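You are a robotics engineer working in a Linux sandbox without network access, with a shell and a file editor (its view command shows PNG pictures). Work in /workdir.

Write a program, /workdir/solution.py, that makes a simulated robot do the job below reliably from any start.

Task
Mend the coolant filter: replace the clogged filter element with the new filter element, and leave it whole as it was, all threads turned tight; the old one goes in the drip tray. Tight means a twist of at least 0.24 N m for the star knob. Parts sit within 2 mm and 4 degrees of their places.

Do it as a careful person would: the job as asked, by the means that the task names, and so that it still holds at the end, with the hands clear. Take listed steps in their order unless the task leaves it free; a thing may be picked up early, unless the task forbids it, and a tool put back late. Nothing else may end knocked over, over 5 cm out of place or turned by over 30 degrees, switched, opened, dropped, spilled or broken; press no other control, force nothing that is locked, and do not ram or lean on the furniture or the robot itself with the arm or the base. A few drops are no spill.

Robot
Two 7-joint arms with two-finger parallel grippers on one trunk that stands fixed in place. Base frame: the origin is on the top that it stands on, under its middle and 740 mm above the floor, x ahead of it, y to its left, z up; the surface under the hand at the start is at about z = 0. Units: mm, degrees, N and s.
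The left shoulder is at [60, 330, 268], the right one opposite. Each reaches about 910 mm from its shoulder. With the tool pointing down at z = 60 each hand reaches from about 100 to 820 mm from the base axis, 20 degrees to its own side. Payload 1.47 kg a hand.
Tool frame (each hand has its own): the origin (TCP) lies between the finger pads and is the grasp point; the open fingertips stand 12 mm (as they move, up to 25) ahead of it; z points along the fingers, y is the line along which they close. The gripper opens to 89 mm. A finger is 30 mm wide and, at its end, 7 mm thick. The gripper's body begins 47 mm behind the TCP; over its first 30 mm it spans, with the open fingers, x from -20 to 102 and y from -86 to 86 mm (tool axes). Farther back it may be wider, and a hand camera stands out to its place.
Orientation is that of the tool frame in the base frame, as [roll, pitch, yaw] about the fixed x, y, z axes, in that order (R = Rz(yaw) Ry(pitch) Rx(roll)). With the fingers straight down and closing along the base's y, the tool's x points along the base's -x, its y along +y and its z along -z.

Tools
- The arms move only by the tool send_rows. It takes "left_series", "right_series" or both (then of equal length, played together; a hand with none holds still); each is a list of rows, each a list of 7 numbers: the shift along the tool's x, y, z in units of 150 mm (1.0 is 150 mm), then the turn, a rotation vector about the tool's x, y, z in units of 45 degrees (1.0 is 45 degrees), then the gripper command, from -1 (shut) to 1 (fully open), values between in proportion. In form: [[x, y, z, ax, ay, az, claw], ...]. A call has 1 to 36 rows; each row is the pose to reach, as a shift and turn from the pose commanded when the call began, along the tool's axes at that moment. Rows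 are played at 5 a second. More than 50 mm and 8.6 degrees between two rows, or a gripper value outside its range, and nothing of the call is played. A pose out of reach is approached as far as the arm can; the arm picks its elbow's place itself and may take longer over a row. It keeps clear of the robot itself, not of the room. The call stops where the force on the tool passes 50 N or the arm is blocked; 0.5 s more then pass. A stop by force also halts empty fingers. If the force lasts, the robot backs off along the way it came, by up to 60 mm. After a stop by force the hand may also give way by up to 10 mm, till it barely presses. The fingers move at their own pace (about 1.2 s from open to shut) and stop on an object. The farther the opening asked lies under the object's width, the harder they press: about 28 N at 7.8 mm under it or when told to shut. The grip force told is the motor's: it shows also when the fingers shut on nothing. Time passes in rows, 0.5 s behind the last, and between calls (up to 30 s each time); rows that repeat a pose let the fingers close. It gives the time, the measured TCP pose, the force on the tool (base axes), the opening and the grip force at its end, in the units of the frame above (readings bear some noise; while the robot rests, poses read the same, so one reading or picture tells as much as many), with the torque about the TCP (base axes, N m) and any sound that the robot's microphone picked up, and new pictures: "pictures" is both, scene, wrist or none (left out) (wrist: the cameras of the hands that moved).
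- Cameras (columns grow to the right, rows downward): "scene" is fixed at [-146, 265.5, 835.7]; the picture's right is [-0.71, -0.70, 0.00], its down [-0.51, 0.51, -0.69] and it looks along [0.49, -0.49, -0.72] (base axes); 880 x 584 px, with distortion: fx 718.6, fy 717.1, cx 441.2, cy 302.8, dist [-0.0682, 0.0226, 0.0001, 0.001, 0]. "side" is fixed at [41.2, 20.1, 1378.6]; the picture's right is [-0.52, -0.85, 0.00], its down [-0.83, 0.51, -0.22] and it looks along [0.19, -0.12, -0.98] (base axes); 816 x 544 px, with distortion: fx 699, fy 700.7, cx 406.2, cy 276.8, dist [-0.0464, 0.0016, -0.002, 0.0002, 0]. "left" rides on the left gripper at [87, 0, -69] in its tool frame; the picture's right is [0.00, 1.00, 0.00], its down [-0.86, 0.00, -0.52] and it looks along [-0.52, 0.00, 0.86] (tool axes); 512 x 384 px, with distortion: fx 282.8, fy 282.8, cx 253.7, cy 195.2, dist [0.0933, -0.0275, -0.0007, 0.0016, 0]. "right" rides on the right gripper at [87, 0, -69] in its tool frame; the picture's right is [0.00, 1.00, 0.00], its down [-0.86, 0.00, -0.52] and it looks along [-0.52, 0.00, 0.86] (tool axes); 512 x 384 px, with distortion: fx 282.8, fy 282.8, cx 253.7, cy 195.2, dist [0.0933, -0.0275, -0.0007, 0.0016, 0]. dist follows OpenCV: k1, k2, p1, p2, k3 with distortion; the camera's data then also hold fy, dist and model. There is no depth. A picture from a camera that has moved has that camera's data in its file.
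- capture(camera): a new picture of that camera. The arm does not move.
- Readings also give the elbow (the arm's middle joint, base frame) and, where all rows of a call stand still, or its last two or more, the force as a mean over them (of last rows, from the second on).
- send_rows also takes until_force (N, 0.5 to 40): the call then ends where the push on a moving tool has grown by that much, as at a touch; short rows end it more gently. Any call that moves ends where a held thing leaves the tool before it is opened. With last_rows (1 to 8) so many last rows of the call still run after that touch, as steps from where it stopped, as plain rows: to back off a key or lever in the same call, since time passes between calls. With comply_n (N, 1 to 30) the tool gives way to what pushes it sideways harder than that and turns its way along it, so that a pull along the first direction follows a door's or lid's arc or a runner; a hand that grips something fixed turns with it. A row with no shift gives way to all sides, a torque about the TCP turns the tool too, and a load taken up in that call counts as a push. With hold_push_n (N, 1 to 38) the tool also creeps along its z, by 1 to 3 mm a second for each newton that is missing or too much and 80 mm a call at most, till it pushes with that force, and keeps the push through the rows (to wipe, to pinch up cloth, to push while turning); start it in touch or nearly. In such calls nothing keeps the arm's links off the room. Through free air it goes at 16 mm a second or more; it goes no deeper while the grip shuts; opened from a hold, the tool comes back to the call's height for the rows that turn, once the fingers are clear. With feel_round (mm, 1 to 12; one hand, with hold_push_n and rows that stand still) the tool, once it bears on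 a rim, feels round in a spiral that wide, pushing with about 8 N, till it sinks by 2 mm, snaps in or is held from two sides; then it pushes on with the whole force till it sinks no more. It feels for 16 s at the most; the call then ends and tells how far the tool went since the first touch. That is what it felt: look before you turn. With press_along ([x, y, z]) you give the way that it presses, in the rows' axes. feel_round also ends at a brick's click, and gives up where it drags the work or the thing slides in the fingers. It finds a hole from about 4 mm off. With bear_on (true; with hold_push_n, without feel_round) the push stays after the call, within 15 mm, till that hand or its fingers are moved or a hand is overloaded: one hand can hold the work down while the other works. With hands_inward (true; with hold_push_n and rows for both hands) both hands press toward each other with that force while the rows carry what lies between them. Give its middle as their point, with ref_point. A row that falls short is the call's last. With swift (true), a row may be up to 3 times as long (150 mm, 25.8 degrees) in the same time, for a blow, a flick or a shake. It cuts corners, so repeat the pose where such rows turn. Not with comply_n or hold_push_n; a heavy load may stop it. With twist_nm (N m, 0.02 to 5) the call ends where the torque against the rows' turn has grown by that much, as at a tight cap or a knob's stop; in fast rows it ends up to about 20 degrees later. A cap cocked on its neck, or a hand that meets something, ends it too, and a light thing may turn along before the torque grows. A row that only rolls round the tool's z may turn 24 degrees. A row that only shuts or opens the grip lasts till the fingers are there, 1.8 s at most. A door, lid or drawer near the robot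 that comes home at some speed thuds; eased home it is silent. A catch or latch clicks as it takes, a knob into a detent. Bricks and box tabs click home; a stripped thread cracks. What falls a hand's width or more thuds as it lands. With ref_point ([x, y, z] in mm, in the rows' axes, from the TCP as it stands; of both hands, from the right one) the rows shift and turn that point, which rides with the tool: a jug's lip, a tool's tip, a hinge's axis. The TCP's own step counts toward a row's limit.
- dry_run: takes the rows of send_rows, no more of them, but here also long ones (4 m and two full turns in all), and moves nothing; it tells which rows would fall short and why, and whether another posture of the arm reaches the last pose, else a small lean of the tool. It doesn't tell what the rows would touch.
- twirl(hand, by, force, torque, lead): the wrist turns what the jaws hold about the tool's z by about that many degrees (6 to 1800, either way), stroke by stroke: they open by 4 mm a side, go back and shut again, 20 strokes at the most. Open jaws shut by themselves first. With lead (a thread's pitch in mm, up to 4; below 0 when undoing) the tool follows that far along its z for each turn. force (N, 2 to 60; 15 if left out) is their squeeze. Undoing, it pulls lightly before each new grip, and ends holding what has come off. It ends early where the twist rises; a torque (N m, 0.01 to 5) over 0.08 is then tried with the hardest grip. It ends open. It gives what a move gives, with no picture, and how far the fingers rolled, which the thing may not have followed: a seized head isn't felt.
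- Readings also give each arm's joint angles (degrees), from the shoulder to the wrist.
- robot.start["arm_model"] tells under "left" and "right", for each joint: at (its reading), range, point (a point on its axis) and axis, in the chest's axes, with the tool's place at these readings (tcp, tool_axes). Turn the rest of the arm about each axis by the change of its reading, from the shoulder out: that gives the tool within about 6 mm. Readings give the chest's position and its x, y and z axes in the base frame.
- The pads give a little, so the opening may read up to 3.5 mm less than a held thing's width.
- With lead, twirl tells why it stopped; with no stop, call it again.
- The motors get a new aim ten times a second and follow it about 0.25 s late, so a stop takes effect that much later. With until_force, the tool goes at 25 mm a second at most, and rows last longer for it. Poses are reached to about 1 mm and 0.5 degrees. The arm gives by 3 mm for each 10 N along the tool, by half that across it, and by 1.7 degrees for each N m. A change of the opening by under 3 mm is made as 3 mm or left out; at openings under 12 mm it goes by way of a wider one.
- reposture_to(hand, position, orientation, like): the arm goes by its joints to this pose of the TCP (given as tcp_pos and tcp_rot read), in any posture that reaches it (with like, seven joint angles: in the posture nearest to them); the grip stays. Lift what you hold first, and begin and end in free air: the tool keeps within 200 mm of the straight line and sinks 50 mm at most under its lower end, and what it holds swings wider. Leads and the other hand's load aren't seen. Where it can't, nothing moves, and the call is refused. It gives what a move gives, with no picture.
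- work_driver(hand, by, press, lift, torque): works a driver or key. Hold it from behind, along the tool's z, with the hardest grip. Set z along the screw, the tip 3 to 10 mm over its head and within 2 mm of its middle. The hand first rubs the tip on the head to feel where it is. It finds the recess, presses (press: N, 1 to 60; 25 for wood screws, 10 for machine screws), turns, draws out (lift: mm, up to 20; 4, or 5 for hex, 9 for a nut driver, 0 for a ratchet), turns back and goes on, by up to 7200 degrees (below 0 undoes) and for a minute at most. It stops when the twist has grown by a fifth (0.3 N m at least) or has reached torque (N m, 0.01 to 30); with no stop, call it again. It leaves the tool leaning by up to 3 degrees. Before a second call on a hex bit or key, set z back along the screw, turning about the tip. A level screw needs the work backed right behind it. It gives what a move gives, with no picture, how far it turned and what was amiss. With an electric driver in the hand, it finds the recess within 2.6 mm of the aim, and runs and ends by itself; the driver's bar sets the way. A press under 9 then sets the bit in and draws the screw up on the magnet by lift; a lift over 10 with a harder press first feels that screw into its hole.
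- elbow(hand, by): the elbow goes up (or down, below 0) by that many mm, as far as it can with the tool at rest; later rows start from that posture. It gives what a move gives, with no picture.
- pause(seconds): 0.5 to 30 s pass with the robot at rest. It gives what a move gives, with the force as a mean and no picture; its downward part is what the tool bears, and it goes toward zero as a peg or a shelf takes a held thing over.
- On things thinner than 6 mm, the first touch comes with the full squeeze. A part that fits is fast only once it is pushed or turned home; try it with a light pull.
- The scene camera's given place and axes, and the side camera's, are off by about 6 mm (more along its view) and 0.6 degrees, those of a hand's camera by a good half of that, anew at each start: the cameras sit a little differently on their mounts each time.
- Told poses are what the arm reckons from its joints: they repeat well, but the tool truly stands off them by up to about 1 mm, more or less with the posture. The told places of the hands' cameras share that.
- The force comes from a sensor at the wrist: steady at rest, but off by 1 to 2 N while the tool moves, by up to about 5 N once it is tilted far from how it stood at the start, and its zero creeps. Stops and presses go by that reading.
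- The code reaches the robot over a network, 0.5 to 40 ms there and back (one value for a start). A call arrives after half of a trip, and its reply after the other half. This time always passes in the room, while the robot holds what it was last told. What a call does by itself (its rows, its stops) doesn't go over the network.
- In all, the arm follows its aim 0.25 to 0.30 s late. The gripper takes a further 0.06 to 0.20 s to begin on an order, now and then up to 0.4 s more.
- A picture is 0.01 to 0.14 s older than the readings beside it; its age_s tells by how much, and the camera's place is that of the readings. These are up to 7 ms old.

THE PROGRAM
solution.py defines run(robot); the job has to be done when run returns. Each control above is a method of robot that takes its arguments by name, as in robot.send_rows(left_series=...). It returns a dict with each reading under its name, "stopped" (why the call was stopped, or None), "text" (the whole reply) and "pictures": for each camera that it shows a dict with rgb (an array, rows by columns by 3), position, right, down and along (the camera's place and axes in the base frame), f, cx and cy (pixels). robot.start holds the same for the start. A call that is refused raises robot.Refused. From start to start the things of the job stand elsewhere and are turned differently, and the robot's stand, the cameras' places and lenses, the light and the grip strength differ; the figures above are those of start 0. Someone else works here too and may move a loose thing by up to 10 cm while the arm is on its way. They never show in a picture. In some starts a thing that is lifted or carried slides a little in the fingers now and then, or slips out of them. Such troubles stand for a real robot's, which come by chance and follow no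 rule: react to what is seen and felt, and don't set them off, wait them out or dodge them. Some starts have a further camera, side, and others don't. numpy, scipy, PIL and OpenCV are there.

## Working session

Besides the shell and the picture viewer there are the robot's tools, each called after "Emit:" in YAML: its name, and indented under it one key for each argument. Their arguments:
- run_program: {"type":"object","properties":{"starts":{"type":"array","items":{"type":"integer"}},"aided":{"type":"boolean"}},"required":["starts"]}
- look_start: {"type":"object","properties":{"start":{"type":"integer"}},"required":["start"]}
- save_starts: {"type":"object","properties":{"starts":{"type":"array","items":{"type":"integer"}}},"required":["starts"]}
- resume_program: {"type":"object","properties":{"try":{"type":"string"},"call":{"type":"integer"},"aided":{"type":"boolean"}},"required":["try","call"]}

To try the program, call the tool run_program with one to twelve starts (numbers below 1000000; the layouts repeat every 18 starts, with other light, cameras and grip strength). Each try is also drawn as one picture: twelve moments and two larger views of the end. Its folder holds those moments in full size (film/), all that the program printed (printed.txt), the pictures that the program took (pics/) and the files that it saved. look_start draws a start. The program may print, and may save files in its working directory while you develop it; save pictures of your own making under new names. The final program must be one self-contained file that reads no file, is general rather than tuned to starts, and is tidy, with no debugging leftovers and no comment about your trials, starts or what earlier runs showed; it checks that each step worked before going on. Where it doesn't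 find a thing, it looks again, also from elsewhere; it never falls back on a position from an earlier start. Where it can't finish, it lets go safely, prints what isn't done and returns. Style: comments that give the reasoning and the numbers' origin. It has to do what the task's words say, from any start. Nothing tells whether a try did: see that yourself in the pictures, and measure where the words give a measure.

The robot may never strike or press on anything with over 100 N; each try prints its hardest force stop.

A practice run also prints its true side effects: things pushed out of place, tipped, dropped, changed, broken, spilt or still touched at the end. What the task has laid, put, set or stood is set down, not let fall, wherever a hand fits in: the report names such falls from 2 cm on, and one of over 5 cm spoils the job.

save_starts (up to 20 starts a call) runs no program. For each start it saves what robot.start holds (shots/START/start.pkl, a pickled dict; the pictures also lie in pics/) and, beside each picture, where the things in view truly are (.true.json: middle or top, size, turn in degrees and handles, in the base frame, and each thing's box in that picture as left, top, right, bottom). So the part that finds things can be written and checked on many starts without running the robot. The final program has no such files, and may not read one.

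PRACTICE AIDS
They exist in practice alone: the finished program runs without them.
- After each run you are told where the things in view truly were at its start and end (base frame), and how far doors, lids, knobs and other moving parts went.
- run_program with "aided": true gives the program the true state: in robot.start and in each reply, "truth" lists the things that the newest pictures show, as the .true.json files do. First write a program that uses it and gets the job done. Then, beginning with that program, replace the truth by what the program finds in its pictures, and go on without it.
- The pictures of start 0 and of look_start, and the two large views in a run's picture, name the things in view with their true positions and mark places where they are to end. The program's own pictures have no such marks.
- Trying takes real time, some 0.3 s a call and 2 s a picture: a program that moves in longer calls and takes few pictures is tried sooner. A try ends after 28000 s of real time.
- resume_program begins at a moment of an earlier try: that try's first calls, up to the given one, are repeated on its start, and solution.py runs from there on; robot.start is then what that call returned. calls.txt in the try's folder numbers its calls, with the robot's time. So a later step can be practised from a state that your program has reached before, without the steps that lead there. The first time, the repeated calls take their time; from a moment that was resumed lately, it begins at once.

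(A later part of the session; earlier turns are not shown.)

```bash
cd /workdir && sed -n 1,330p src/50_job.py
```

```text
# --------------------------------------------------------------------- the job

class Job:
    def __init__(self, robot):
        self.robot = robot
        readings = dict(robot.start)
        self.arm, self.idle = Arm(robot, "right", readings), Arm(robot, "left", readings)
        self.room = Room([self.arm, self.idle])
        self.places = self.room.places
        self.mount = np.zeros(6)
        self.cruise = None      # the height from which the hand has gone straight down, if it has
        self.rolled = 0.0       # how far the knob has been turned

    # ---- flying

    def fly(self, tools, costs=0.0, rise=0.0, aim=None):
        """Travel to rise mm over the best of these tool places, and give that place."""
        tool, q = self.room.choose(self.arm, tools, costs, rise, aim)
        self.cruise = None
        self.room.travel(self.arm, q)
        self.cruise = self.arm.tool.pos[2]
        return tool

    def ascend(self, most=np.inf):
        """Go straight up to where the hand came from."""
        tool = self.arm.tool
        if self.cruise and self.cruise > tool.pos[2] + 1:
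            if self.arm.move(tool.raised(min(self.cruise - tool.pos[2], most)), pace=12):
                raise Trouble("the hand was held back on its way up")

    def clear_idle_arm(self):
        """Put the left arm where the right one won't meet it over the filter."""
        idle, room = self.idle, self.room
        goal = room.filter.xy if room.filter else (self.arm.base + idle.base) / 2 + [170, 50]
        tools = [Place(at(idle.base + reach * unit(azimuth), z), downward(azimuth + yaw))
                 for azimuth, reach, z, yaw in product(range(-90, 136, 15), (260, 340, 420), (400, 540), (0, 120))]
        q, reached = idle.solve(tools, [idle.seed(tool, 0) for tool in tools])
        centres, radii = idle.body(q)
        needed = np.array([at(goal + (self.arm.base - goal) * back, z) for back in (0, 0.2) for z in range(200, 601, 100)])
        clear = (np.linalg.norm(centres[:, :, None] - needed, axis=-1).min(2) - radii).min(1)
        gap, score = room.judge(idle, q)
        # The right wrist needs 120 mm round its axis; only beyond that do the walls decide.
        score += 15 * np.minimum(clear, 120) + np.minimum(clear, 200)
        for i in np.argsort(np.where(reached & (gap > 0), -score, np.inf))[:4]:
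            try:
                return room.travel(idle, q[i])
            except NoRoom:
                continue

    # ---- looking

    def masked(self, picture, arm):
        """A hand camera's view, without the fingers and what they hold."""
        view, half, tip = View(picture, self.mount), arm.opening / 2, fingertip(arm.opening)
        for side in (-1, 1):
            finger = [[x, side * (half + out), tip - back] for x in (-16, 16)
                      for out, back in ((-0.5, -1), (9, -1), (-0.5, 60), (40, 60))]
            view.hide(arm.tool.outward(np.array(finger)))
        if arm.load:
            part, held = arm.load
            view.hide((arm.tool * held).outward(drum(part.radius + 3, -10, part.height)))
        return view

    def look(self):
        self.arm.send([np.zeros(6)], pictures="wrist")
        return self.masked(self.arm.readings["pictures"]["right"], self.arm)

    def look_from(self, tools, costs=0.0):
        """Yield the view from the best of these tool places, if the arm gets there well clear of any wall."""
        try:
            _, q = self.room.choose(self.arm, tools, costs)
            centres, radii = self.arm.body(q[None])
            if (self.room.wall_gap(centres) - radii).min() < -50:
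                return
            self.cruise = None
            self.room.travel(self.arm, q)
        except NoRoom:
            return
        yield self.look()

    def circle(self, xy, height, sides, aside=0.0):
        """Yield views of a point from several sides, with the TCP this high and this far toward that side."""
        azimuth = bearing(xy - self.arm.base)
        shifts = np.array(list(product((-60, 0, 40, 80), (0, 50), (-20, 0, 20))))
        for side in sides:
            tools = [Place(at(xy - back * unit(azimuth) + aside * unit(azimuth + side + yaw), height + up),
                           downward(azimuth + side + yaw)) for back, up, yaw in shifts]
            yield from self.look_from(tools, np.abs(shifts) @ [0.2, 0.2, 0.1])

    def lookouts(self):
        """Take the hand camera round the bench, high over everything, and yield its views."""
        between = (self.arm.base + self.idle.base) / 2
        for shift, yaw in product(([280, -120], [280, 80], [330, -300]), (180, 90, 270, 0)):
            yield from self.look_from([Place(at(between + shift, 370), downward(yaw + d)) for d in (-20, 0, 20)])

    def on_bench(self, view, point):
        """Could a loose thing be at this point, or is it a drawing on the leaflet or a piece of the filter?"""
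        sight = np.linspace(view.camera.pos, point, 60)
        if self.room.leaflet and leaflet_gap(self.room.leaflet, sight).min() < 0:
            return False
        return not within(self.room.filter, BASE_PLATE, point)

    def note_filter(self, place):
        self.room.filter = place
        for part in (OLD, PLATE, HOUSING, COLLAR, KNOB):
            self.places[part] = standing(place.xy, part.seat)

    def note_tray(self, views):
        """Look for the tray in these views; True if it is there."""
        match, place = find_tray(views, self.on_bench)
        if match > 0.5:
            self.room.tray = place
            self.room.known.append(place.outward(TRAY))
        return match > 0.5

    def measure(self, view, part, guess, spread):
        """An upright part's place from its outline, sought within about spread mm of a guess; None if it isn't there."""
        def place(x):
            return standing(x[:2], guess.pos[2], x[2])

        start = np.r_[guess.xy, guess.yaw]
        if part is KNOB and spread > 5:
            start[2] = max(range(0, 60, 5), key=lambda yaw: view.match(place([*guess.xy, yaw]).outward(part.mark), part.colour))
        x, share = fit(lambda x: [(view, part.mark, place(x), part.colour)], start,
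                       np.array([spread, spread, 15 if part is KNOB else 0.01]), (10, 5, 2))
        return place(x) if share > 0.4 else None

    def spot(self, view, part):
        """Update a loose, upright part's place if the view shows it there or up to 14 cm off."""
        def allowed(view, point):
            others = [place.xy for other, place in self.places.items() if other is not part]
            return (np.linalg.norm(point[:2] - self.places[part].xy) < 140 and self.on_bench(view, point)
                    and not within(self.room.tray, TRAY, point) and cdist([point[:2]], others).min() > 25)

        # A dark part may merge with its shadow into a patch of another shape, so its known place is tried too.
        patches = [xy for match, xy in sightings([view], part.mark, part.colour, 0, allowed)[:3] if match > 0.45]
        for xy in patches + [self.places[part].xy]:
            place = self.measure(view, part, standing(xy), 10)
            if place and view.match(place.outward(part.mark), part.colour)[0] > 0.55:
                self.places[part] = place
                return

    def handy(self, part):
        """Does a part stand upright on the open bench?"""
        return self.places[part].upright and self.places[part].pos[2] == 0

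    def refresh(self, view):
        """Someone may have moved the loose parts: update their places; True if one is over 15 mm from its old one."""
        before = dict(self.places)
        for part in filter(self.handy, before):
            self.spot(view, part)
        return any(np.linalg.norm(self.places[part].xy - place.xy) > 15 for part, place in before.items())

    def survey(self):
        """Find the leaflet, the filter, the new element and the tray to within some 25 mm."""
        room, arms = self.room, {"left": self.idle, "right": self.arm}
        views = [self.masked(picture, arms[name]) if name in arms else View(picture)
                 for name, picture in self.robot.start["pictures"].items()]
        lookouts = self.lookouts()
        while True:
            room.leaflet = room.leaflet or find_leaflet(views)
            if room.leaflet:
                room.known.append(room.leaflet.outward(LEAFLET))
            housings = sightings(views, HOUSING.mark, "blue", HOUSING.seat, self.on_bench)
            if not room.filter and housings and housings[0][0] > 0.35:
                self.note_filter(standing(housings[0][1]))
            elements = sightings(views, NEW.mark, "green", 0, self.on_bench)
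            if elements and elements[0][0] > 0.5:
                self.places[NEW] = standing(elements[0][1])
            found = {"leaflet": room.leaflet, "filter": room.filter, "tray": self.note_tray(views), NEW.name: NEW in self.places}
            if len(views) == len(self.robot.start["pictures"]):
                self.clear_idle_arm()
            if all(found.values()):
                return
            views.append(next(lookouts, None))
            if views[-1] is None:
                raise Trouble("not found: " + ", ".join(name for name in found if not found[name]))

    def calibrate(self):
        """Find the filter's axis and the hand camera's true place on its mount.

        Seen from several sides the filter stays put while the mount's error
        turns with the hand, so one fit tells the two apart.
        """
        room = self.room
        views = list(self.circle(room.filter.xy, 330, (-100, 0, 100)))
        near = sightings(views, HOUSING.mark, "blue", HOUSING.seat, lambda _, p: np.linalg.norm(p[:2] - room.filter.xy) < 60)
        if near and near[0][0] > 0.25:
            self.note_filter(standing(near[0][1]))
        views += self.circle(room.filter.xy, 215, (130, 45, -45, -130))
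        if len(views) < 3:
            raise Trouble("the filter could not be viewed from enough sides")

        def scene(x, pieces):
            for view in views:
                view.remount(x[3:])
            return [(view, shape, standing(x[:2], z, x[2]), colour) for view in views for shape, z, colour in pieces]

        # The mount is off by about 3 mm and 0.35 degrees.
        spread = np.array([20, 20, 10, 3, 3, 3, 0.35, 0.35, 0.35])
        pieces = [(HOUSING.mark, HOUSING.seat, "blue")]
        x, _ = fit(lambda x: scene(x, pieces), np.r_[room.filter.xy, np.zeros(7)], spread, (24, 12, 6))
        x[2] = max(range(0, 180, 5), key=lambda yaw: sum(
            view.match(standing(x[:2], 0, yaw).outward(BASE_PLATE), "slate")[0] for view in views))
        pieces.append((BASE_PLATE, 0, "slate"))
        x, share = fit(lambda x: scene(x, pieces), np.r_[x[:3], np.zeros(6)], spread, first=x)
        if share < 0.4:
            raise Trouble("the filter's outline is not clear")
        self.mount = x[3:]
        self.note_filter(standing(x[:2], 0, x[2]))
        room.square_off()
        self.places[KNOB] = self.measure(views[-1], KNOB, self.places[KNOB], 6) or self.places[KNOB]
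        for view in views:
            self.refresh(view)

    def bare(self, view, part):
        """Hide in a view all that is known and might pass for a lost part, or stand in front of it."""
        room = self.room
        for other, place in self.places.items():
            view.hide(place.outward(drum(other.radius + 2, -1, other.height + 1)))
        for (x, y), rounding, top in FIXTURE[1:]:
            view.hide(room.filter.outward(np.r_[drum(rounding, 6, top) + [x, y, 0], drum(rounding, 6, top) - [x, y, 0]]))
        view.hide(room.leaflet.outward(LEAFLET))
        for *centre, radius in TRUNK:
            view.hide(drum(radius - 8, -30, 30) + centre)
        if part is PLATE:
            view.hide(room.tray.outward(TRAY * 1.1))
        view.discount(room.filter.outward(BASE_PLATE))
        return view

    def rod_views(self):
        return list(self.circle(self.room.filter.xy, 215, (-45, 45, 130)))

    def seen_on_rod(self, views, part):
        """Note a part's place if it is on the rod.  A stuck part stands 15 mm or more over its seat."""
        z = height_on_rod(views, part, self.room.filter.xy)
        if z is not None:
            self.places[part] = standing(self.room.filter.xy, part.seat if z < part.seat + 8 and part is not KNOB else z)
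        return z is not None

    def locate(self, part):
        """Seek a lost part: on the rod, round the place where the hand lost it, then all over the bench."""
        arm, room, tried = self.arm, self.room, []
        near = arm.tool.xy
        # Up there the hand is clear of the part, however it lies.
        arm.move(arm.tool.raised(max(150 - arm.tool.pos[2], 0)))
        if np.linalg.norm(near - room.filter.xy) < 40 and self.seen_on_rod(self.rod_views(), part):
            return
        for search in (self.circle(near, 300, (0, 120, -120)), self.lookouts()):
            wide = [self.bare(view, part) for view in search]
            for match, xy in sightings(wide, part.solid, part.colour, 0, lambda _, point: room.wall_gap(point) > -150)[:8]:
                if match < 0.2 or any(np.linalg.norm(xy - other) < 25 for other in tried):
                    continue
                tried.append(xy)
                close = [self.bare(view, part) for view in self.circle(xy, 140, (-130, -45, 45, 130), 50)]
                match, place = find_pose(close if len(close) > 2 else close + wide, part, xy, room.floor)
                if match > 0.6:
                    middle = place.outward(part.middle)
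                    self.places[part] = standing(middle) if place.tilt < 10 and not room.floor(middle) else place
                    room.known.append(place.outward(part.solid))
                    return
        raise Trouble(f"the {part.name} is nowhere to be seen")

    # ---- taking

    def grasps(self, part, place):
        """Tool places from which the fingers, as they are open now, close level on a part; and their costs."""
        axis, solid = place.rot[:, 2], place.outward(part.solid)
        if abs(axis[2]) > 0.98:
            yaws = [(place.yaw + yaw, 0) for yaw in range(0, 360, 60 if part is KNOB and place.upright else 20)]
        else:
            yaws = [(bearing(axis) + skew, 2 * abs(wrap(skew, 180))) for skew in range(0, 360, 15)]
        yaws = [(yaw, cost) for yaw, cost in yaws if np.ptp(solid[:, :2] @ unit(yaw + 90)) < self.arm.opening - 4]
        if not yaws:
            raise NoRoom("the hand has no room")
        # The pads' middle, 12 mm ahead of the TCP, takes a fallen part by its widest piece.
        pads = place.outward(np.array([0, 0, part.grip - 12]) if place.tilt < 40 else part.pieces[0].mean(0))
        leans = [0] if part is KNOB and self.room.on_rod(part) else range(-40, 41, 10)
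        tools, costs = [], []
        for lean, (yaw, cost) in product(leans, yaws):
            rot = downward(yaw, lean)
            tool = Place(pads - 12 * rot[:, 2], rot)
            tips = tool.outward(finger_corners(part.width))[:, 2].min()
            tools.append(tool.raised(max(solid[:, 2].min() + 1.8 - tips, 0)))
            # The less the tool has to lean to stand the part up, the better; most of all toward its camera.
            later = upright_lean(part, axis @ rot)
            cost += abs(lean) + 2 * abs(later) + 3 * max(later - 25, 0) + 5 * max(-later - 80 - part.rights / 2, 0)
            # A grip askew only serves to get a part out of a tight place.
            costs.append(cost + 600 * askew(axis @ rot))
        return tools, np.array(costs)

    def openings(self, part):
        """Some 10 mm of room on either side of the grip or of a fallen part; then less; then room for any grip."""
        upright = part in self.places and self.places[part].upright
        usual = max(part.width + 20, 2 * part.radius + (6 if upright else 20))
        return usual, usual - 10, min(np.hypot(2 * part.radius, part.height) + 12, 89)

    def hover(self, part):
        """Bring the open hand over a part; gives the tool's place for gripping it, in the part's frame."""
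        place = self.places[part]
        rise = max(ROD_TOP + 25 - place.pos[2], 35) if self.room.on_rod(part) else 90
        for opening in self.openings(part):
            self.arm.set_fingers(opening)
            try:
                return place.inverse() * self.fly(*self.grasps(part, place), rise, place.outward(part.middle)[:2])
            except NoRoom:
                continue
        raise NoRoom(f"the hand can't get at the {part.name}")

    def reach_for(self, part):
        """Bring the open fingers round a part."""
        arm, place, grasp = self.arm, self.places[part], self.hover(part)
        if self.handy(part):
            if self.refresh(self.look()) or (part is KNOB and abs(wrap(self.places[part].yaw - place.yaw, 60)) > 10):
                raise Trouble("things keep being moved")
            place = Place(self.places[part].pos, place.rot)
        # The last look is taken with the fingertips 8 mm over the part.
        over = place.outward(part.solid)[:, 2].max() + 8 - (place * grasp).outward(finger_corners(arm.opening))[:, 2].min()
        arm.move((place * grasp).raised(over), pace=20)
        view = self.look()
        seen = place.upright and self.measure(view, part, place, 3)
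        if seen and np.linalg.norm(seen.xy - place.xy) < 6:
            place = standing(seen.xy, place.pos[2], place.yaw + wrap(seen.yaw - place.yaw, 60))
            arm.move((place * grasp).raised(over - 4))
        elif self.handy(part) and view.match(place.outward(part.mark), part.colour)[0] < 0.4:
            raise Lost(f"the {part.name} is not where it was")
        if arm.move(place * grasp, pace=4, until_force=6):
            raise Lost(f"the fingers met something on their way to the {part.name}")
        self.places[part] = place
```

```bash
cd /workdir && sed -n 331,640p src/50_job.py; cat dev/debug.py dev/inject.py dev/brief.sh
```

```text
    def pick(self, part):
        """Take a part from where it is, on the rod or on the bench, and lift it clear."""
        arm, on_rod = self.arm, self.room.on_rod(part)
        self.reach_for(part)
        if part is KNOB and on_rod:
            self.unscrew()
        arm.set_fingers(0)
        # The pads give by up to 3.5 mm, and the knob's star is 5 mm wider across its points.
        least, most = part.width - 3.5, part.width + (6 if part is KNOB else 3.5)
        if self.places[part].tilt > 10:
            least, most = 0.6 * min(part.width, part.height), np.hypot(2 * part.radius, part.height)
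        if not least < arm.opening < most:
            raise Lost(f"the fingers did not close on the {part.name}")
        arm.load, arm.gripped = (part, arm.tool.inverse() * self.places.pop(part)), arm.opening
        self.ascend(np.inf if on_rod else 45)

    # ---- putting

    def bring_over(self, spots, costs, leans, rise, step=20):
        """Carry the load to rise mm over the best of these spots; gives the tool's place for setting it there.

        leans are counted from the lean that stands it upright, and cost 3 a degree.
        """
        part, held = self.arm.load
        tools, totals = [], []
        for lean, yaw in product(leans, range(0, 360, step)):
            tool = Place(np.zeros(3), downward(yaw, upright_lean(part, held.rot[:, 2]) + lean))
            place = tool * held
            # Under a steep lean a finger may be lower than the load.
            low = min(place.outward(part.solid)[:, 2].min(), tool.outward(finger_corners(self.arm.opening))[:, 2].min() - 1)
            tools += [Place(spot - at(place.outward(part.middle), low), tool.rot) for spot in spots]
            totals += [cost + 3 * abs(lean) for cost in costs]
        return self.fly(tools, np.array(totals), rise, spots[0][:2])

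    def lower(self, tool, clear=12):
        """Go down till the load bears, slowly from clear mm over the tool's place on; gives how far over it that is.

        A part may have slid down in the fingers, so the whole way is felt.
        """
        arm = self.arm
        if arm.tool.pos[2] > tool.pos[2] + clear + 3:
            arm.move(tool.raised(clear), pace=5, until_force=6)
        # The light touch may be mere noise or a rub; the firmer one settles that.
        for force in (3, 6):
            arm.move(tool.raised(-6), pace=1.5, until_force=force)
            over = arm.tool.pos[2] - tool.pos[2]
            if over < 1.5:
                break
        return over

    def let_go(self):
        """Open the hand and go up; gives the place at which the load was left, had it not slid."""
        arm, (part, held) = self.arm, self.arm.load
        place = arm.tool * held
        arm.load = None
        arm.set_fingers(max(arm.opening + 20, 2 * part.radius + 6))
        self.ascend()
        return place

    def free_spots(self, part):
        """Up to 12 patches of bench, 40 mm apart, with room for a part and the hand round it; and their costs."""
        room = self.room
        xy = np.reshape(np.mgrid[100:700:10, -600:600:10], (2, -1)).T
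        points = np.c_[xy, np.zeros(len(xy))]
        reach = np.linalg.norm(xy - self.arm.base, axis=1)
        free = np.minimum(room.gap(points, self.arm), room.wall_gap(points) + 10) - part.radius
        for z in range(100, 601, 100):
            free = np.minimum(free, room.gap(points + [0, 0, z], self.arm) - (50 if z == 100 else 70))
        # Near the filter the carries are short; the wrist needs 120 mm from a wall.
        costs = 0.12 * np.linalg.norm(xy - room.filter.xy, axis=1) + 0.2 * np.maximum(340 - reach, 0)
        costs += 0.6 * np.maximum(120 - room.wall_gap(points), 0)
        costs -= np.minimum(free, 60) + 0.2 * np.minimum(free, 100)
        best = []
        for i in np.argsort(costs):
            if len(best) < 12 and free[i] > 25 and 260 < reach[i] < 620 and not within(room.tray, TRAY, points[i]):
                if all(np.linalg.norm(xy[i] - other) >= 40 for other in xy[best]):
                    best.append(i)
        if not best:
            raise NoRoom(f"no room for the {part.name}")
        return points[best], costs[best]

    def park(self):
        """Set the load on a free patch of the bench: upright, or as much nearer to that as the hand can lean."""
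        arm, (part, held) = self.arm, self.arm.load
        upright, now = upright_lean(part, held.rot[:, 2]), bearing(-arm.tool.rot[2, [2, 0]])
        spots, costs = self.free_spots(part)
        for tilt in (*(-np.sign(upright) * np.array([0, part.rights / 2, part.rights, 90])), now - upright):
            # Beyond these leans the wrist or the camera would be in the bench.
            if -80 <= upright + tilt <= 45:
                try:
                    tool = self.bring_over(spots, costs, [tilt], 45 + 0.7 * abs(upright + tilt), 30)
                    break
                except NoRoom:
                    continue
        else:
            raise NoRoom(f"no room for the {part.name}")
        self.refresh(self.look())
        if self.room.gap(at((tool * held).outward(part.middle), 0), arm) < part.radius + 15:
            raise Trouble("the patch is no longer free")
        over = self.lower(tool)
        if not -5 < over < 25:
            raise Trouble(f"the {part.name} did not meet the bench")
        place = self.let_go()
        if over > 2.5 or abs(upright) > 20 or place.tilt > 2:
            raise Lost(f"the {part.name} may not stand as it should")
        self.places[part] = standing(place.xy, 0, place.yaw)

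    def discard(self):
        """Stand the load in the middle of the drip tray.  Far off, the arm has to lean it; let go, it rocks upright."""
        room = self.room
        for _ in range(4):
            aim = room.tray.xy
            tool = self.bring_over([at(aim, TRAY_FLOOR)], [0], (0, 10, -10, 20, -20), 90)
            if not any(self.note_tray([view]) for view in chain([self.look()], self.lookouts())):
                raise Trouble("the tray is nowhere to be seen")
            if self.cruise and np.linalg.norm(room.tray.xy - aim) < 12:
                break
        else:
            raise Trouble("the tray keeps moving")
        self.arm.move(tool.raised(50), pace=12)
        if self.lower(tool) > 20:
            raise Trouble("the tray's floor was not reached")
        left = standing(self.let_go().xy, TRAY_FLOOR)
        seen = self.measure(self.look(), OLD, left, 10)
        if seen:
            self.places[OLD] = seen
        else:
            self.locate(OLD)
        if not self.discarded():
            raise Trouble("the clogged element does not stay in the tray")

    def discarded(self):
        return OLD in self.places and within(self.room.tray, TRAY, self.places[OLD].outward(OLD.middle), -10)

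    def check_on_rod(self, part):
        """Make sure that a part that has been let go is on the rod; mostly the view from above settles that."""
        if not (self.seen_on_rod([self.look()], part) or self.seen_on_rod(self.rod_views(), part)):
            raise Lost(f"the {part.name} is not seen on the rod")

    def thread(self):
        """Put the load over the rod and down to its seat."""
        arm, part = self.arm, self.arm.load[0]
        clear = ROD_TOP - part.seat
        tool = self.bring_over([at(self.room.filter.xy, part.seat)], [0], [0], clear + 25)
        over, before = self.lower(tool, clear + 10), np.inf
        # It may catch on the rod, the core tube or the spigot, each 15 mm or more over
        # its seat.  If it stays lower than that, it is home and has slid in the fingers.
        for _ in range(5):
            if over < 1.5 or before - 1 < over < 12:
                break
            arm.send([np.zeros(6)] * 2, hold_push_n=6, feel_round=4, press_along=(-arm.tool.rot[2]).tolist())
            tool = Place(at(arm.tool.xy, tool.pos[2]), tool.rot)
            before, over = over, self.lower(tool, clear)
        if over > 12:
            raise Trouble(f"the {part.name} does not go down")
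        self.let_go()
        self.check_on_rod(part)
        if self.places[part].pos[2] != part.seat:
            raise Trouble(f"the {part.name} sticks over its seat")

    # ---- the knob

    def twirl(self, way, **options):
        """Turn the knob by up to a full turn; gives the reason for a stop.  The elbow sags in this, and is put back."""
        arm = self.arm
        elbow = arm.reading("elbow")[2]
        stopped = arm.call("twirl", hand="right", by=360 * way, force=20, lead=PITCH * way, **options)
        self.rolled += abs(arm.readings["fingers rolled"])
        if not stopped and arm.reading("elbow")[2] < elbow - 10:
            arm.call("elbow", hand="right", by=elbow - arm.reading("elbow")[2])
        return stopped

    def unscrew(self):
        """Turn the knob till it comes off: 7 mm of thread are 5.6 turns."""
        self.rolled = 0
        for _ in range(9):
            if "come off" in str(self.twirl(-1)):
                tool = self.arm.tool
                self.places[KNOB] = standing(tool.xy, tool.pos[2] - KNOB.grip, tool.yaw)
                return
        raise Lost("the knob does not come off")

    def start_thread(self):
        """Set the knob on the rod's end and turn it in, pressing lightly, till a light pull no longer lifts it."""
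        arm = self.arm
        if arm.load[1].tilt < 177:
            raise Trouble("the knob is not held along the tool's axis")
        tool = self.bring_over([at(self.room.filter.xy, ROD_TOP)], [0], [0], 30)
        # The last joint ends at 170 degrees and needs room for 60.
        tool = Place(tool.pos, tool.rot @ spin(min(105 - arm.joints[6], 0)))
        for _ in range(3):
            arm.move(tool.raised(12), pace=5, until_force=6)
            if self.lower(tool) > 2.5:
                raise Trouble("the knob has slid in the fingers and might start askew")
            arm.send([[0, 0, 0, 0, 0, angle] for angle in range(0, 61, 10)], hold_push_n=3)
            if arm.move(arm.tool.raised(7), pace=1, until_force=4):
                return
        raise Trouble("the knob does not catch the thread")

    def screw_on(self):
        """Start the knob on its thread, run it down and tighten it."""
        arm = self.arm
        self.start_thread()
        arm.load, self.rolled = None, 0
        stopped = any(self.twirl(1, torque=0.3) for _ in range(9))
        # Stiff before 4.5 turns, it is cross-threaded or bears on something that isn't home.
        if not stopped or self.rolled < 4.5 * 360:
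            raise Lost("the knob did not run down its thread")
        self.tighten()
        arm.set_fingers(self.openings(KNOB)[0])
        self.ascend()
        self.check_on_rod(KNOB)

    def tighten(self):
        """Go on in steps of 3 degrees, some 0.06 N m each, till the twist is well over the 0.24 N m asked.

        Single readings chatter by 0.25 N m, so a mean of six decides.
        """
        arm = self.arm
        arm.set_fingers(0)
        for _ in range(20):
            twists = []
            for step in (3, 0, 0, 0, 0, 0):
                arm.send([[0, 0, 0, 0, 0, step]])
                twists.append(arm.reading("torque")[2])
            if np.mean(twists) > 0.45:
                return
        raise Lost("the knob does not get tight")

    # ---- the order of work

    def see_to(self, part, put=None):
        """Take a part and put it in its place; with no put, just get it off the rod.

        Each round starts from what is known, so a mishap only costs a round.  A part
        that has fallen is taken up and set down again, even if it fell into its place.
        """
        arm, troubles = self.arm, []
        for _ in range(40):
            try:
                if not arm.load and arm.asked == 0:
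                    arm.set_fingers(self.openings(part)[0])
                self.ascend()
                if arm.load:
                    self.park()     # which also makes for a fresh grip
                elif part not in self.places:
                    self.locate(part)
                elif not put and not self.room.on_rod(part):
                    return
                else:
                    square = self.handy(part) or self.room.on_rod(part)
                    self.pick(part)
                    if put and square:
                        return put()
            except Lost as trouble:
                troubles.append(str(trouble))
                self.places.pop(part, None)
            except Trouble as trouble:
                troubles.append(str(trouble))
                if troubles.count(troubles[-1]) == 4:
                    break
        raise Trouble(troubles[-1])

    def work(self):
        """Do the job, yielding before each step what it is."""
        yield "finding the things"
        self.survey()
        self.calibrate()
        for part in (KNOB, COLLAR, HOUSING, PLATE):
            yield f"taking the {part.name} off"
            self.see_to(part)
        yield "putting the clogged element in the tray"
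        try:
            self.see_to(OLD, self.discard)
        except Trouble:
            if not self.discarded():
                raise
            print("The clogged element fell into the tray and could not be set down there anew.")
        for part in (NEW, PLATE, HOUSING, COLLAR):
            yield f"fitting the {part.name}"
            self.see_to(part, self.thread)
        yield "screwing the star knob tight"
        self.see_to(KNOB, self.screw_on)

    def withdraw(self):
        """Leave the hand empty and well over the work."""
        arm = self.arm
        if arm.load:
            # Straight down onto whatever is there, rather than let it fall.
            arm.move(arm.tool.raised(-arm.tool.pos[2]), pace=3, until_force=5)
            self.let_go()
        if arm.asked == 0:
            arm.set_fingers(89)
        arm.move(arm.tool.raised(max(260 - arm.tool.pos[2], 0)))


def run(robot):
    job, step = Job(robot), None
    try:
        for step in job.work():
            print(step.capitalize())
    except (Trouble, robot.Refused) as trouble:
        print(f"Not done: {step} and all that follows it, because {trouble}.")
    else:
        print("Done: the new element is in, the knob is tight and the clogged element is in the tray.")
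    try:
        job.withdraw()
    except (Trouble, robot.Refused) as trouble:
        print(f"The hand could not withdraw: {trouble}.")


# ======== development logging only
import functools, traceback, time as _time
np.set_printoptions(precision=1, suppress=True, linewidth=200)
_G = {'depth': 0, 'job': None}
_print, _log = print, open('log.txt', 'w')
def print(*a):
    _print(*a, file=_log, flush=True)
    if str(a[0]).startswith(('Not done', 'Done', 'The ', 'Trace', 'cpu')): _print(*[str(x)[:200] for x in a])
def _fmt(v):
    if isinstance(v, Part): return v.name.split()[-1].upper() if v not in (OLD, NEW) else ('OLD' if v is OLD else 'NEW')
    if isinstance(v, Place):
        return 'P(%.1f %.1f %.1f y%.0f t%.1f)' % (*v.pos, v.yaw, np.degrees(np.arccos(min(1, abs(v.rot[2, 2])))))
    if isinstance(v, (View, Arm)): return ''
    if isinstance(v, (float, np.floating)): return '%.2f' % v
    if isinstance(v, np.ndarray) and v.size > 4: return '..'
    if isinstance(v, (tuple, list)): return '(' + ' '.join(_fmt(x) for x in v[:4]) + ')' if len(v) < 7 else '..'
    return str(v)[:90]
def _truth(only=None):
    r = _G['job'].arm.readings
    return ' '.join('%s%s/%s/%s' % (t['name'].replace('filter ', '')[:9], [int(c) for c in t['centre']], int(t['yaw']), t.get('tilt')) for t in r.get('truth', []) if 'centre' in t and 'leaf' not in t['name'] and (only is None or only(t)))
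def _trace(cls, name, before=False, extra=None):
    if not hasattr(cls, name): return
    f = getattr(cls, name)
    @functools.wraps(f)
    def g(self, *a, **k):
        if isinstance(self, Job): _G['job'] = self
        pad = ' ' * _G['depth']
        if before: print(pad + '>', name, *[_fmt(x) for x in a], 'call', _G.get('n', 0))
        _G['depth'] += 1
        try: r = f(self, *a, **k)
        except Exception as e:
            print(pad + '!', name, type(e).__name__, str(e)[:150]); raise
        finally: _G['depth'] -= 1
        if not before or extra: print(pad + name, *[_fmt(x) for x in a], '=', _fmt(r), extra(self, r, a) if extra else '')
        return r
    setattr(cls, name, g)
_call = Arm.call
def _logged(self, control, **k):
    _G['n'] = _G.get('n', 0) + 1
    try: r = _call(self, control, **k)
    except self.robot.Refused as e:
        print('   REFUSED', control, str(e)[:200]); raise
    if 'tw' in _G: _G['tw'].append(float(self.reading('torque')[2]))
    x = [l for l in self.readings['text'].split('\n') if not l.startswith(('left_', 'right_', 'chest', 'time_s', 'right joints', 'left joints', 'stopped', 'truth', 'head pan')) and 'picture' not in l]
    for t in self.readings.get('truth', []) if k.get('pictures') else []:
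        if 'centre' in t and 'leaf' not in t['name']:
            old = _G.setdefault('seen', {}).get(t['name'])
            held = self.load and np.linalg.norm(self.tool.pos - t['centre']) < 60
            _G['seen'][t['name']] = None if held else np.array(t['centre'])
            if not held and (old is None or np.linalg.norm(old - t['centre']) > 3): print('      SEEN' if old is None else '      MOVED', t['name'], t['centre'], 'tilt', t.get('tilt'), old)
    if r or x or control == 'twirl' or control == 'elbow' or 'hold_push_n' in k:
        print(' ' * _G['depth'] + '#%d' % _G['n'], control, 't%.0f' % self.readings['time_s'], _fmt(self.tool), 'op', self.opening, 'F', self.reading('wrist_force'), (r or '').replace('(right hand): the force on the tool changed by as much as was asked', 'TOUCH').split('; the commanded')[0][:150], str(x)[:200] if x else '', self.joints.round().astype(int) if control in ('twirl', 'elbow') else '')
    return r
Arm.call = _logged
for n in ('pick', 'park', 'discard', 'thread', 'unscrew', 'screw_on', 'tighten', 'start_thread'): _trace(Job, n, True)
_trace(Job, 'survey', True, lambda j, r, a: _fmt(j.room.filter) + _fmt(j.room.tray) + _fmt(j.places.get(NEW)) + _fmt(j.room.leaflet))
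_trace(Job, 'calibrate', True, lambda j, r, a: _fmt(j.room.filter) + str(j.mount.round(2).tolist()) + _fmt(j.places[KNOB]))
_KEY = {KNOB: 'knob', COLLAR: 'collar', HOUSING: 'housing', PLATE: 'pressure', OLD: 'clogged', NEW: 'new'}
_trace(Job, 'locate', True, lambda j, r, a: _fmt(j.places[a[0]]) + ' mid %s az %.0f TRUE ' % (j.places[a[0]].outward(a[0].middle), bearing(j.places[a[0]].rot[:, 2])) + _truth(lambda t: _KEY[a[0]] in t['name']))
_trace(Job, 'reach_for', False, lambda j, r, a: _fmt(j.places[a[0]]) + ' q' + str(j.arm.joints.round().astype(int)) + ' lean %.0f' % bearing(-j.arm.tool.rot[2, [2, 0]]))
_trace(Job, 'bring_over', False, lambda j, r, a: ' q' + str(j.arm.joints.round().astype(int)))
_trace(Job, 'seen_on_rod', False, lambda j, r, a: _fmt(j.places.get(a[1])))
for n in ('lower', 'let_go'): _trace(Job, n)
_fp = find_pose
def find_pose(views, part, xy, floor):
    import pickle
    r = _fp(views, part, xy, floor); j = _G['job']
    t = [t for t in j.arm.readings.get('truth', []) if _KEY[part] in t['name'] and 'centre' in t]
    _G['k'] = _G.get('k', 0) + 1
    pickle.dump(dict(views=[(dict(v.picture), v.hidden, v.darkness.astype(np.uint8)) for v in views], mount=j.mount, part=_fmt(part), xy=xy, truth=t, filter=(j.room.filter.pos, j.room.filter.rot), tray=(j.room.tray.pos, j.room.tray.rot)), open('pose%d.pkl' % _G['k'], 'wb'))
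    print('   find_pose', _G['k'], len(views), 'views', xy, _fmt(r), ('holes %.2f %.2f' % tuple(hole_contrast(views, p) for p in (r[1], r[1] * Place(2 * part.middle, turn([0, 180, 0]))))) if part is HOUSING and r[1] else '')
    return r
_ms = Job.measure
def _measure(self, view, part, guess, spread):
    r = _ms(self, view, part, guess, spread)
    if spread == 3: print('   lastlook', _fmt(part), 'match %.2f' % view.match(guess.outward(part.mark), part.colour)[0], 'shift', r and (r.xy - guess.xy))
    return r
Job.measure = _measure
_tg = Job.tighten
def _tighten(self):
    _G['tw'] = []
    try: _tg(self)
    finally: print('   twists', [round(float(np.mean(_G['tw'][i:i + 6])), 2) for i in range(1, len(_G['tw']), 6)], _G['tw'][-6:], 'op', self.arm.opening); del _G['tw']
Job.tighten = _tighten
_run = run
def run(robot):
    t = _time.process_time()
    try: _run(robot)
    except Exception: traceback.print_exc(); print(traceback.format_exc()[-1500:])
    print('cpu', round(_time.process_time() - t))

# ======== development only: let parts fall on purpose, to exercise the recovery
_assume = Arm.assume
def _inj(self, q):
    rng = _G.setdefault('rng', np.random.default_rng(int(self.robot.start['pictures']['scene']['rgb'].sum())))
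    _assume(self, q)
    if self.load and _G.get('inj', 0) < INJ_MAX and _G.get('n', 0) > _G.get('next', 0) and rng.random() < INJ_P:
        _G['inj'] = _G.get('inj', 0) + 1; _G['next'] = _G['n'] + 70
        load, self.load = self.load, None
        print('INJ', _fmt(load[0]), _fmt(self.tool))
        tilt = rng.choice([-1, 1]) * rng.uniform(5, 30)
        rows = [[0, 0, -2 * k, 0, tilt * k / 5, 0] for k in range(1, 6)]
        self.send(rows); self.asked = self.gripped + 8; self.send([np.zeros(6)] * 2)
        self.asked = 0; self.send([[0, 0, 0, 0, -tilt * k / 5, 0] for k in range(1, 6)])
        self.load = load
        self.send([np.zeros(6)])
INJ_MAX, INJ_P = 3, 0.13
Arm.assume = _inj
#!/bin/bash
# troubles of a run in brief
for d in "$@"; do f=$d/log.txt; [ -f $f ] || f=$d/printed.txt; echo "== $d"; grep -E "^ *(! [a-z_]+ |locate|   find_pose|   REFUSED|Not done|Traceback|INJ)|left the tool|force on the tool passed|blocked" $f | grep -vE "^! pick" | cut -c1-${W:-170} | head -${N:-30}; done
```

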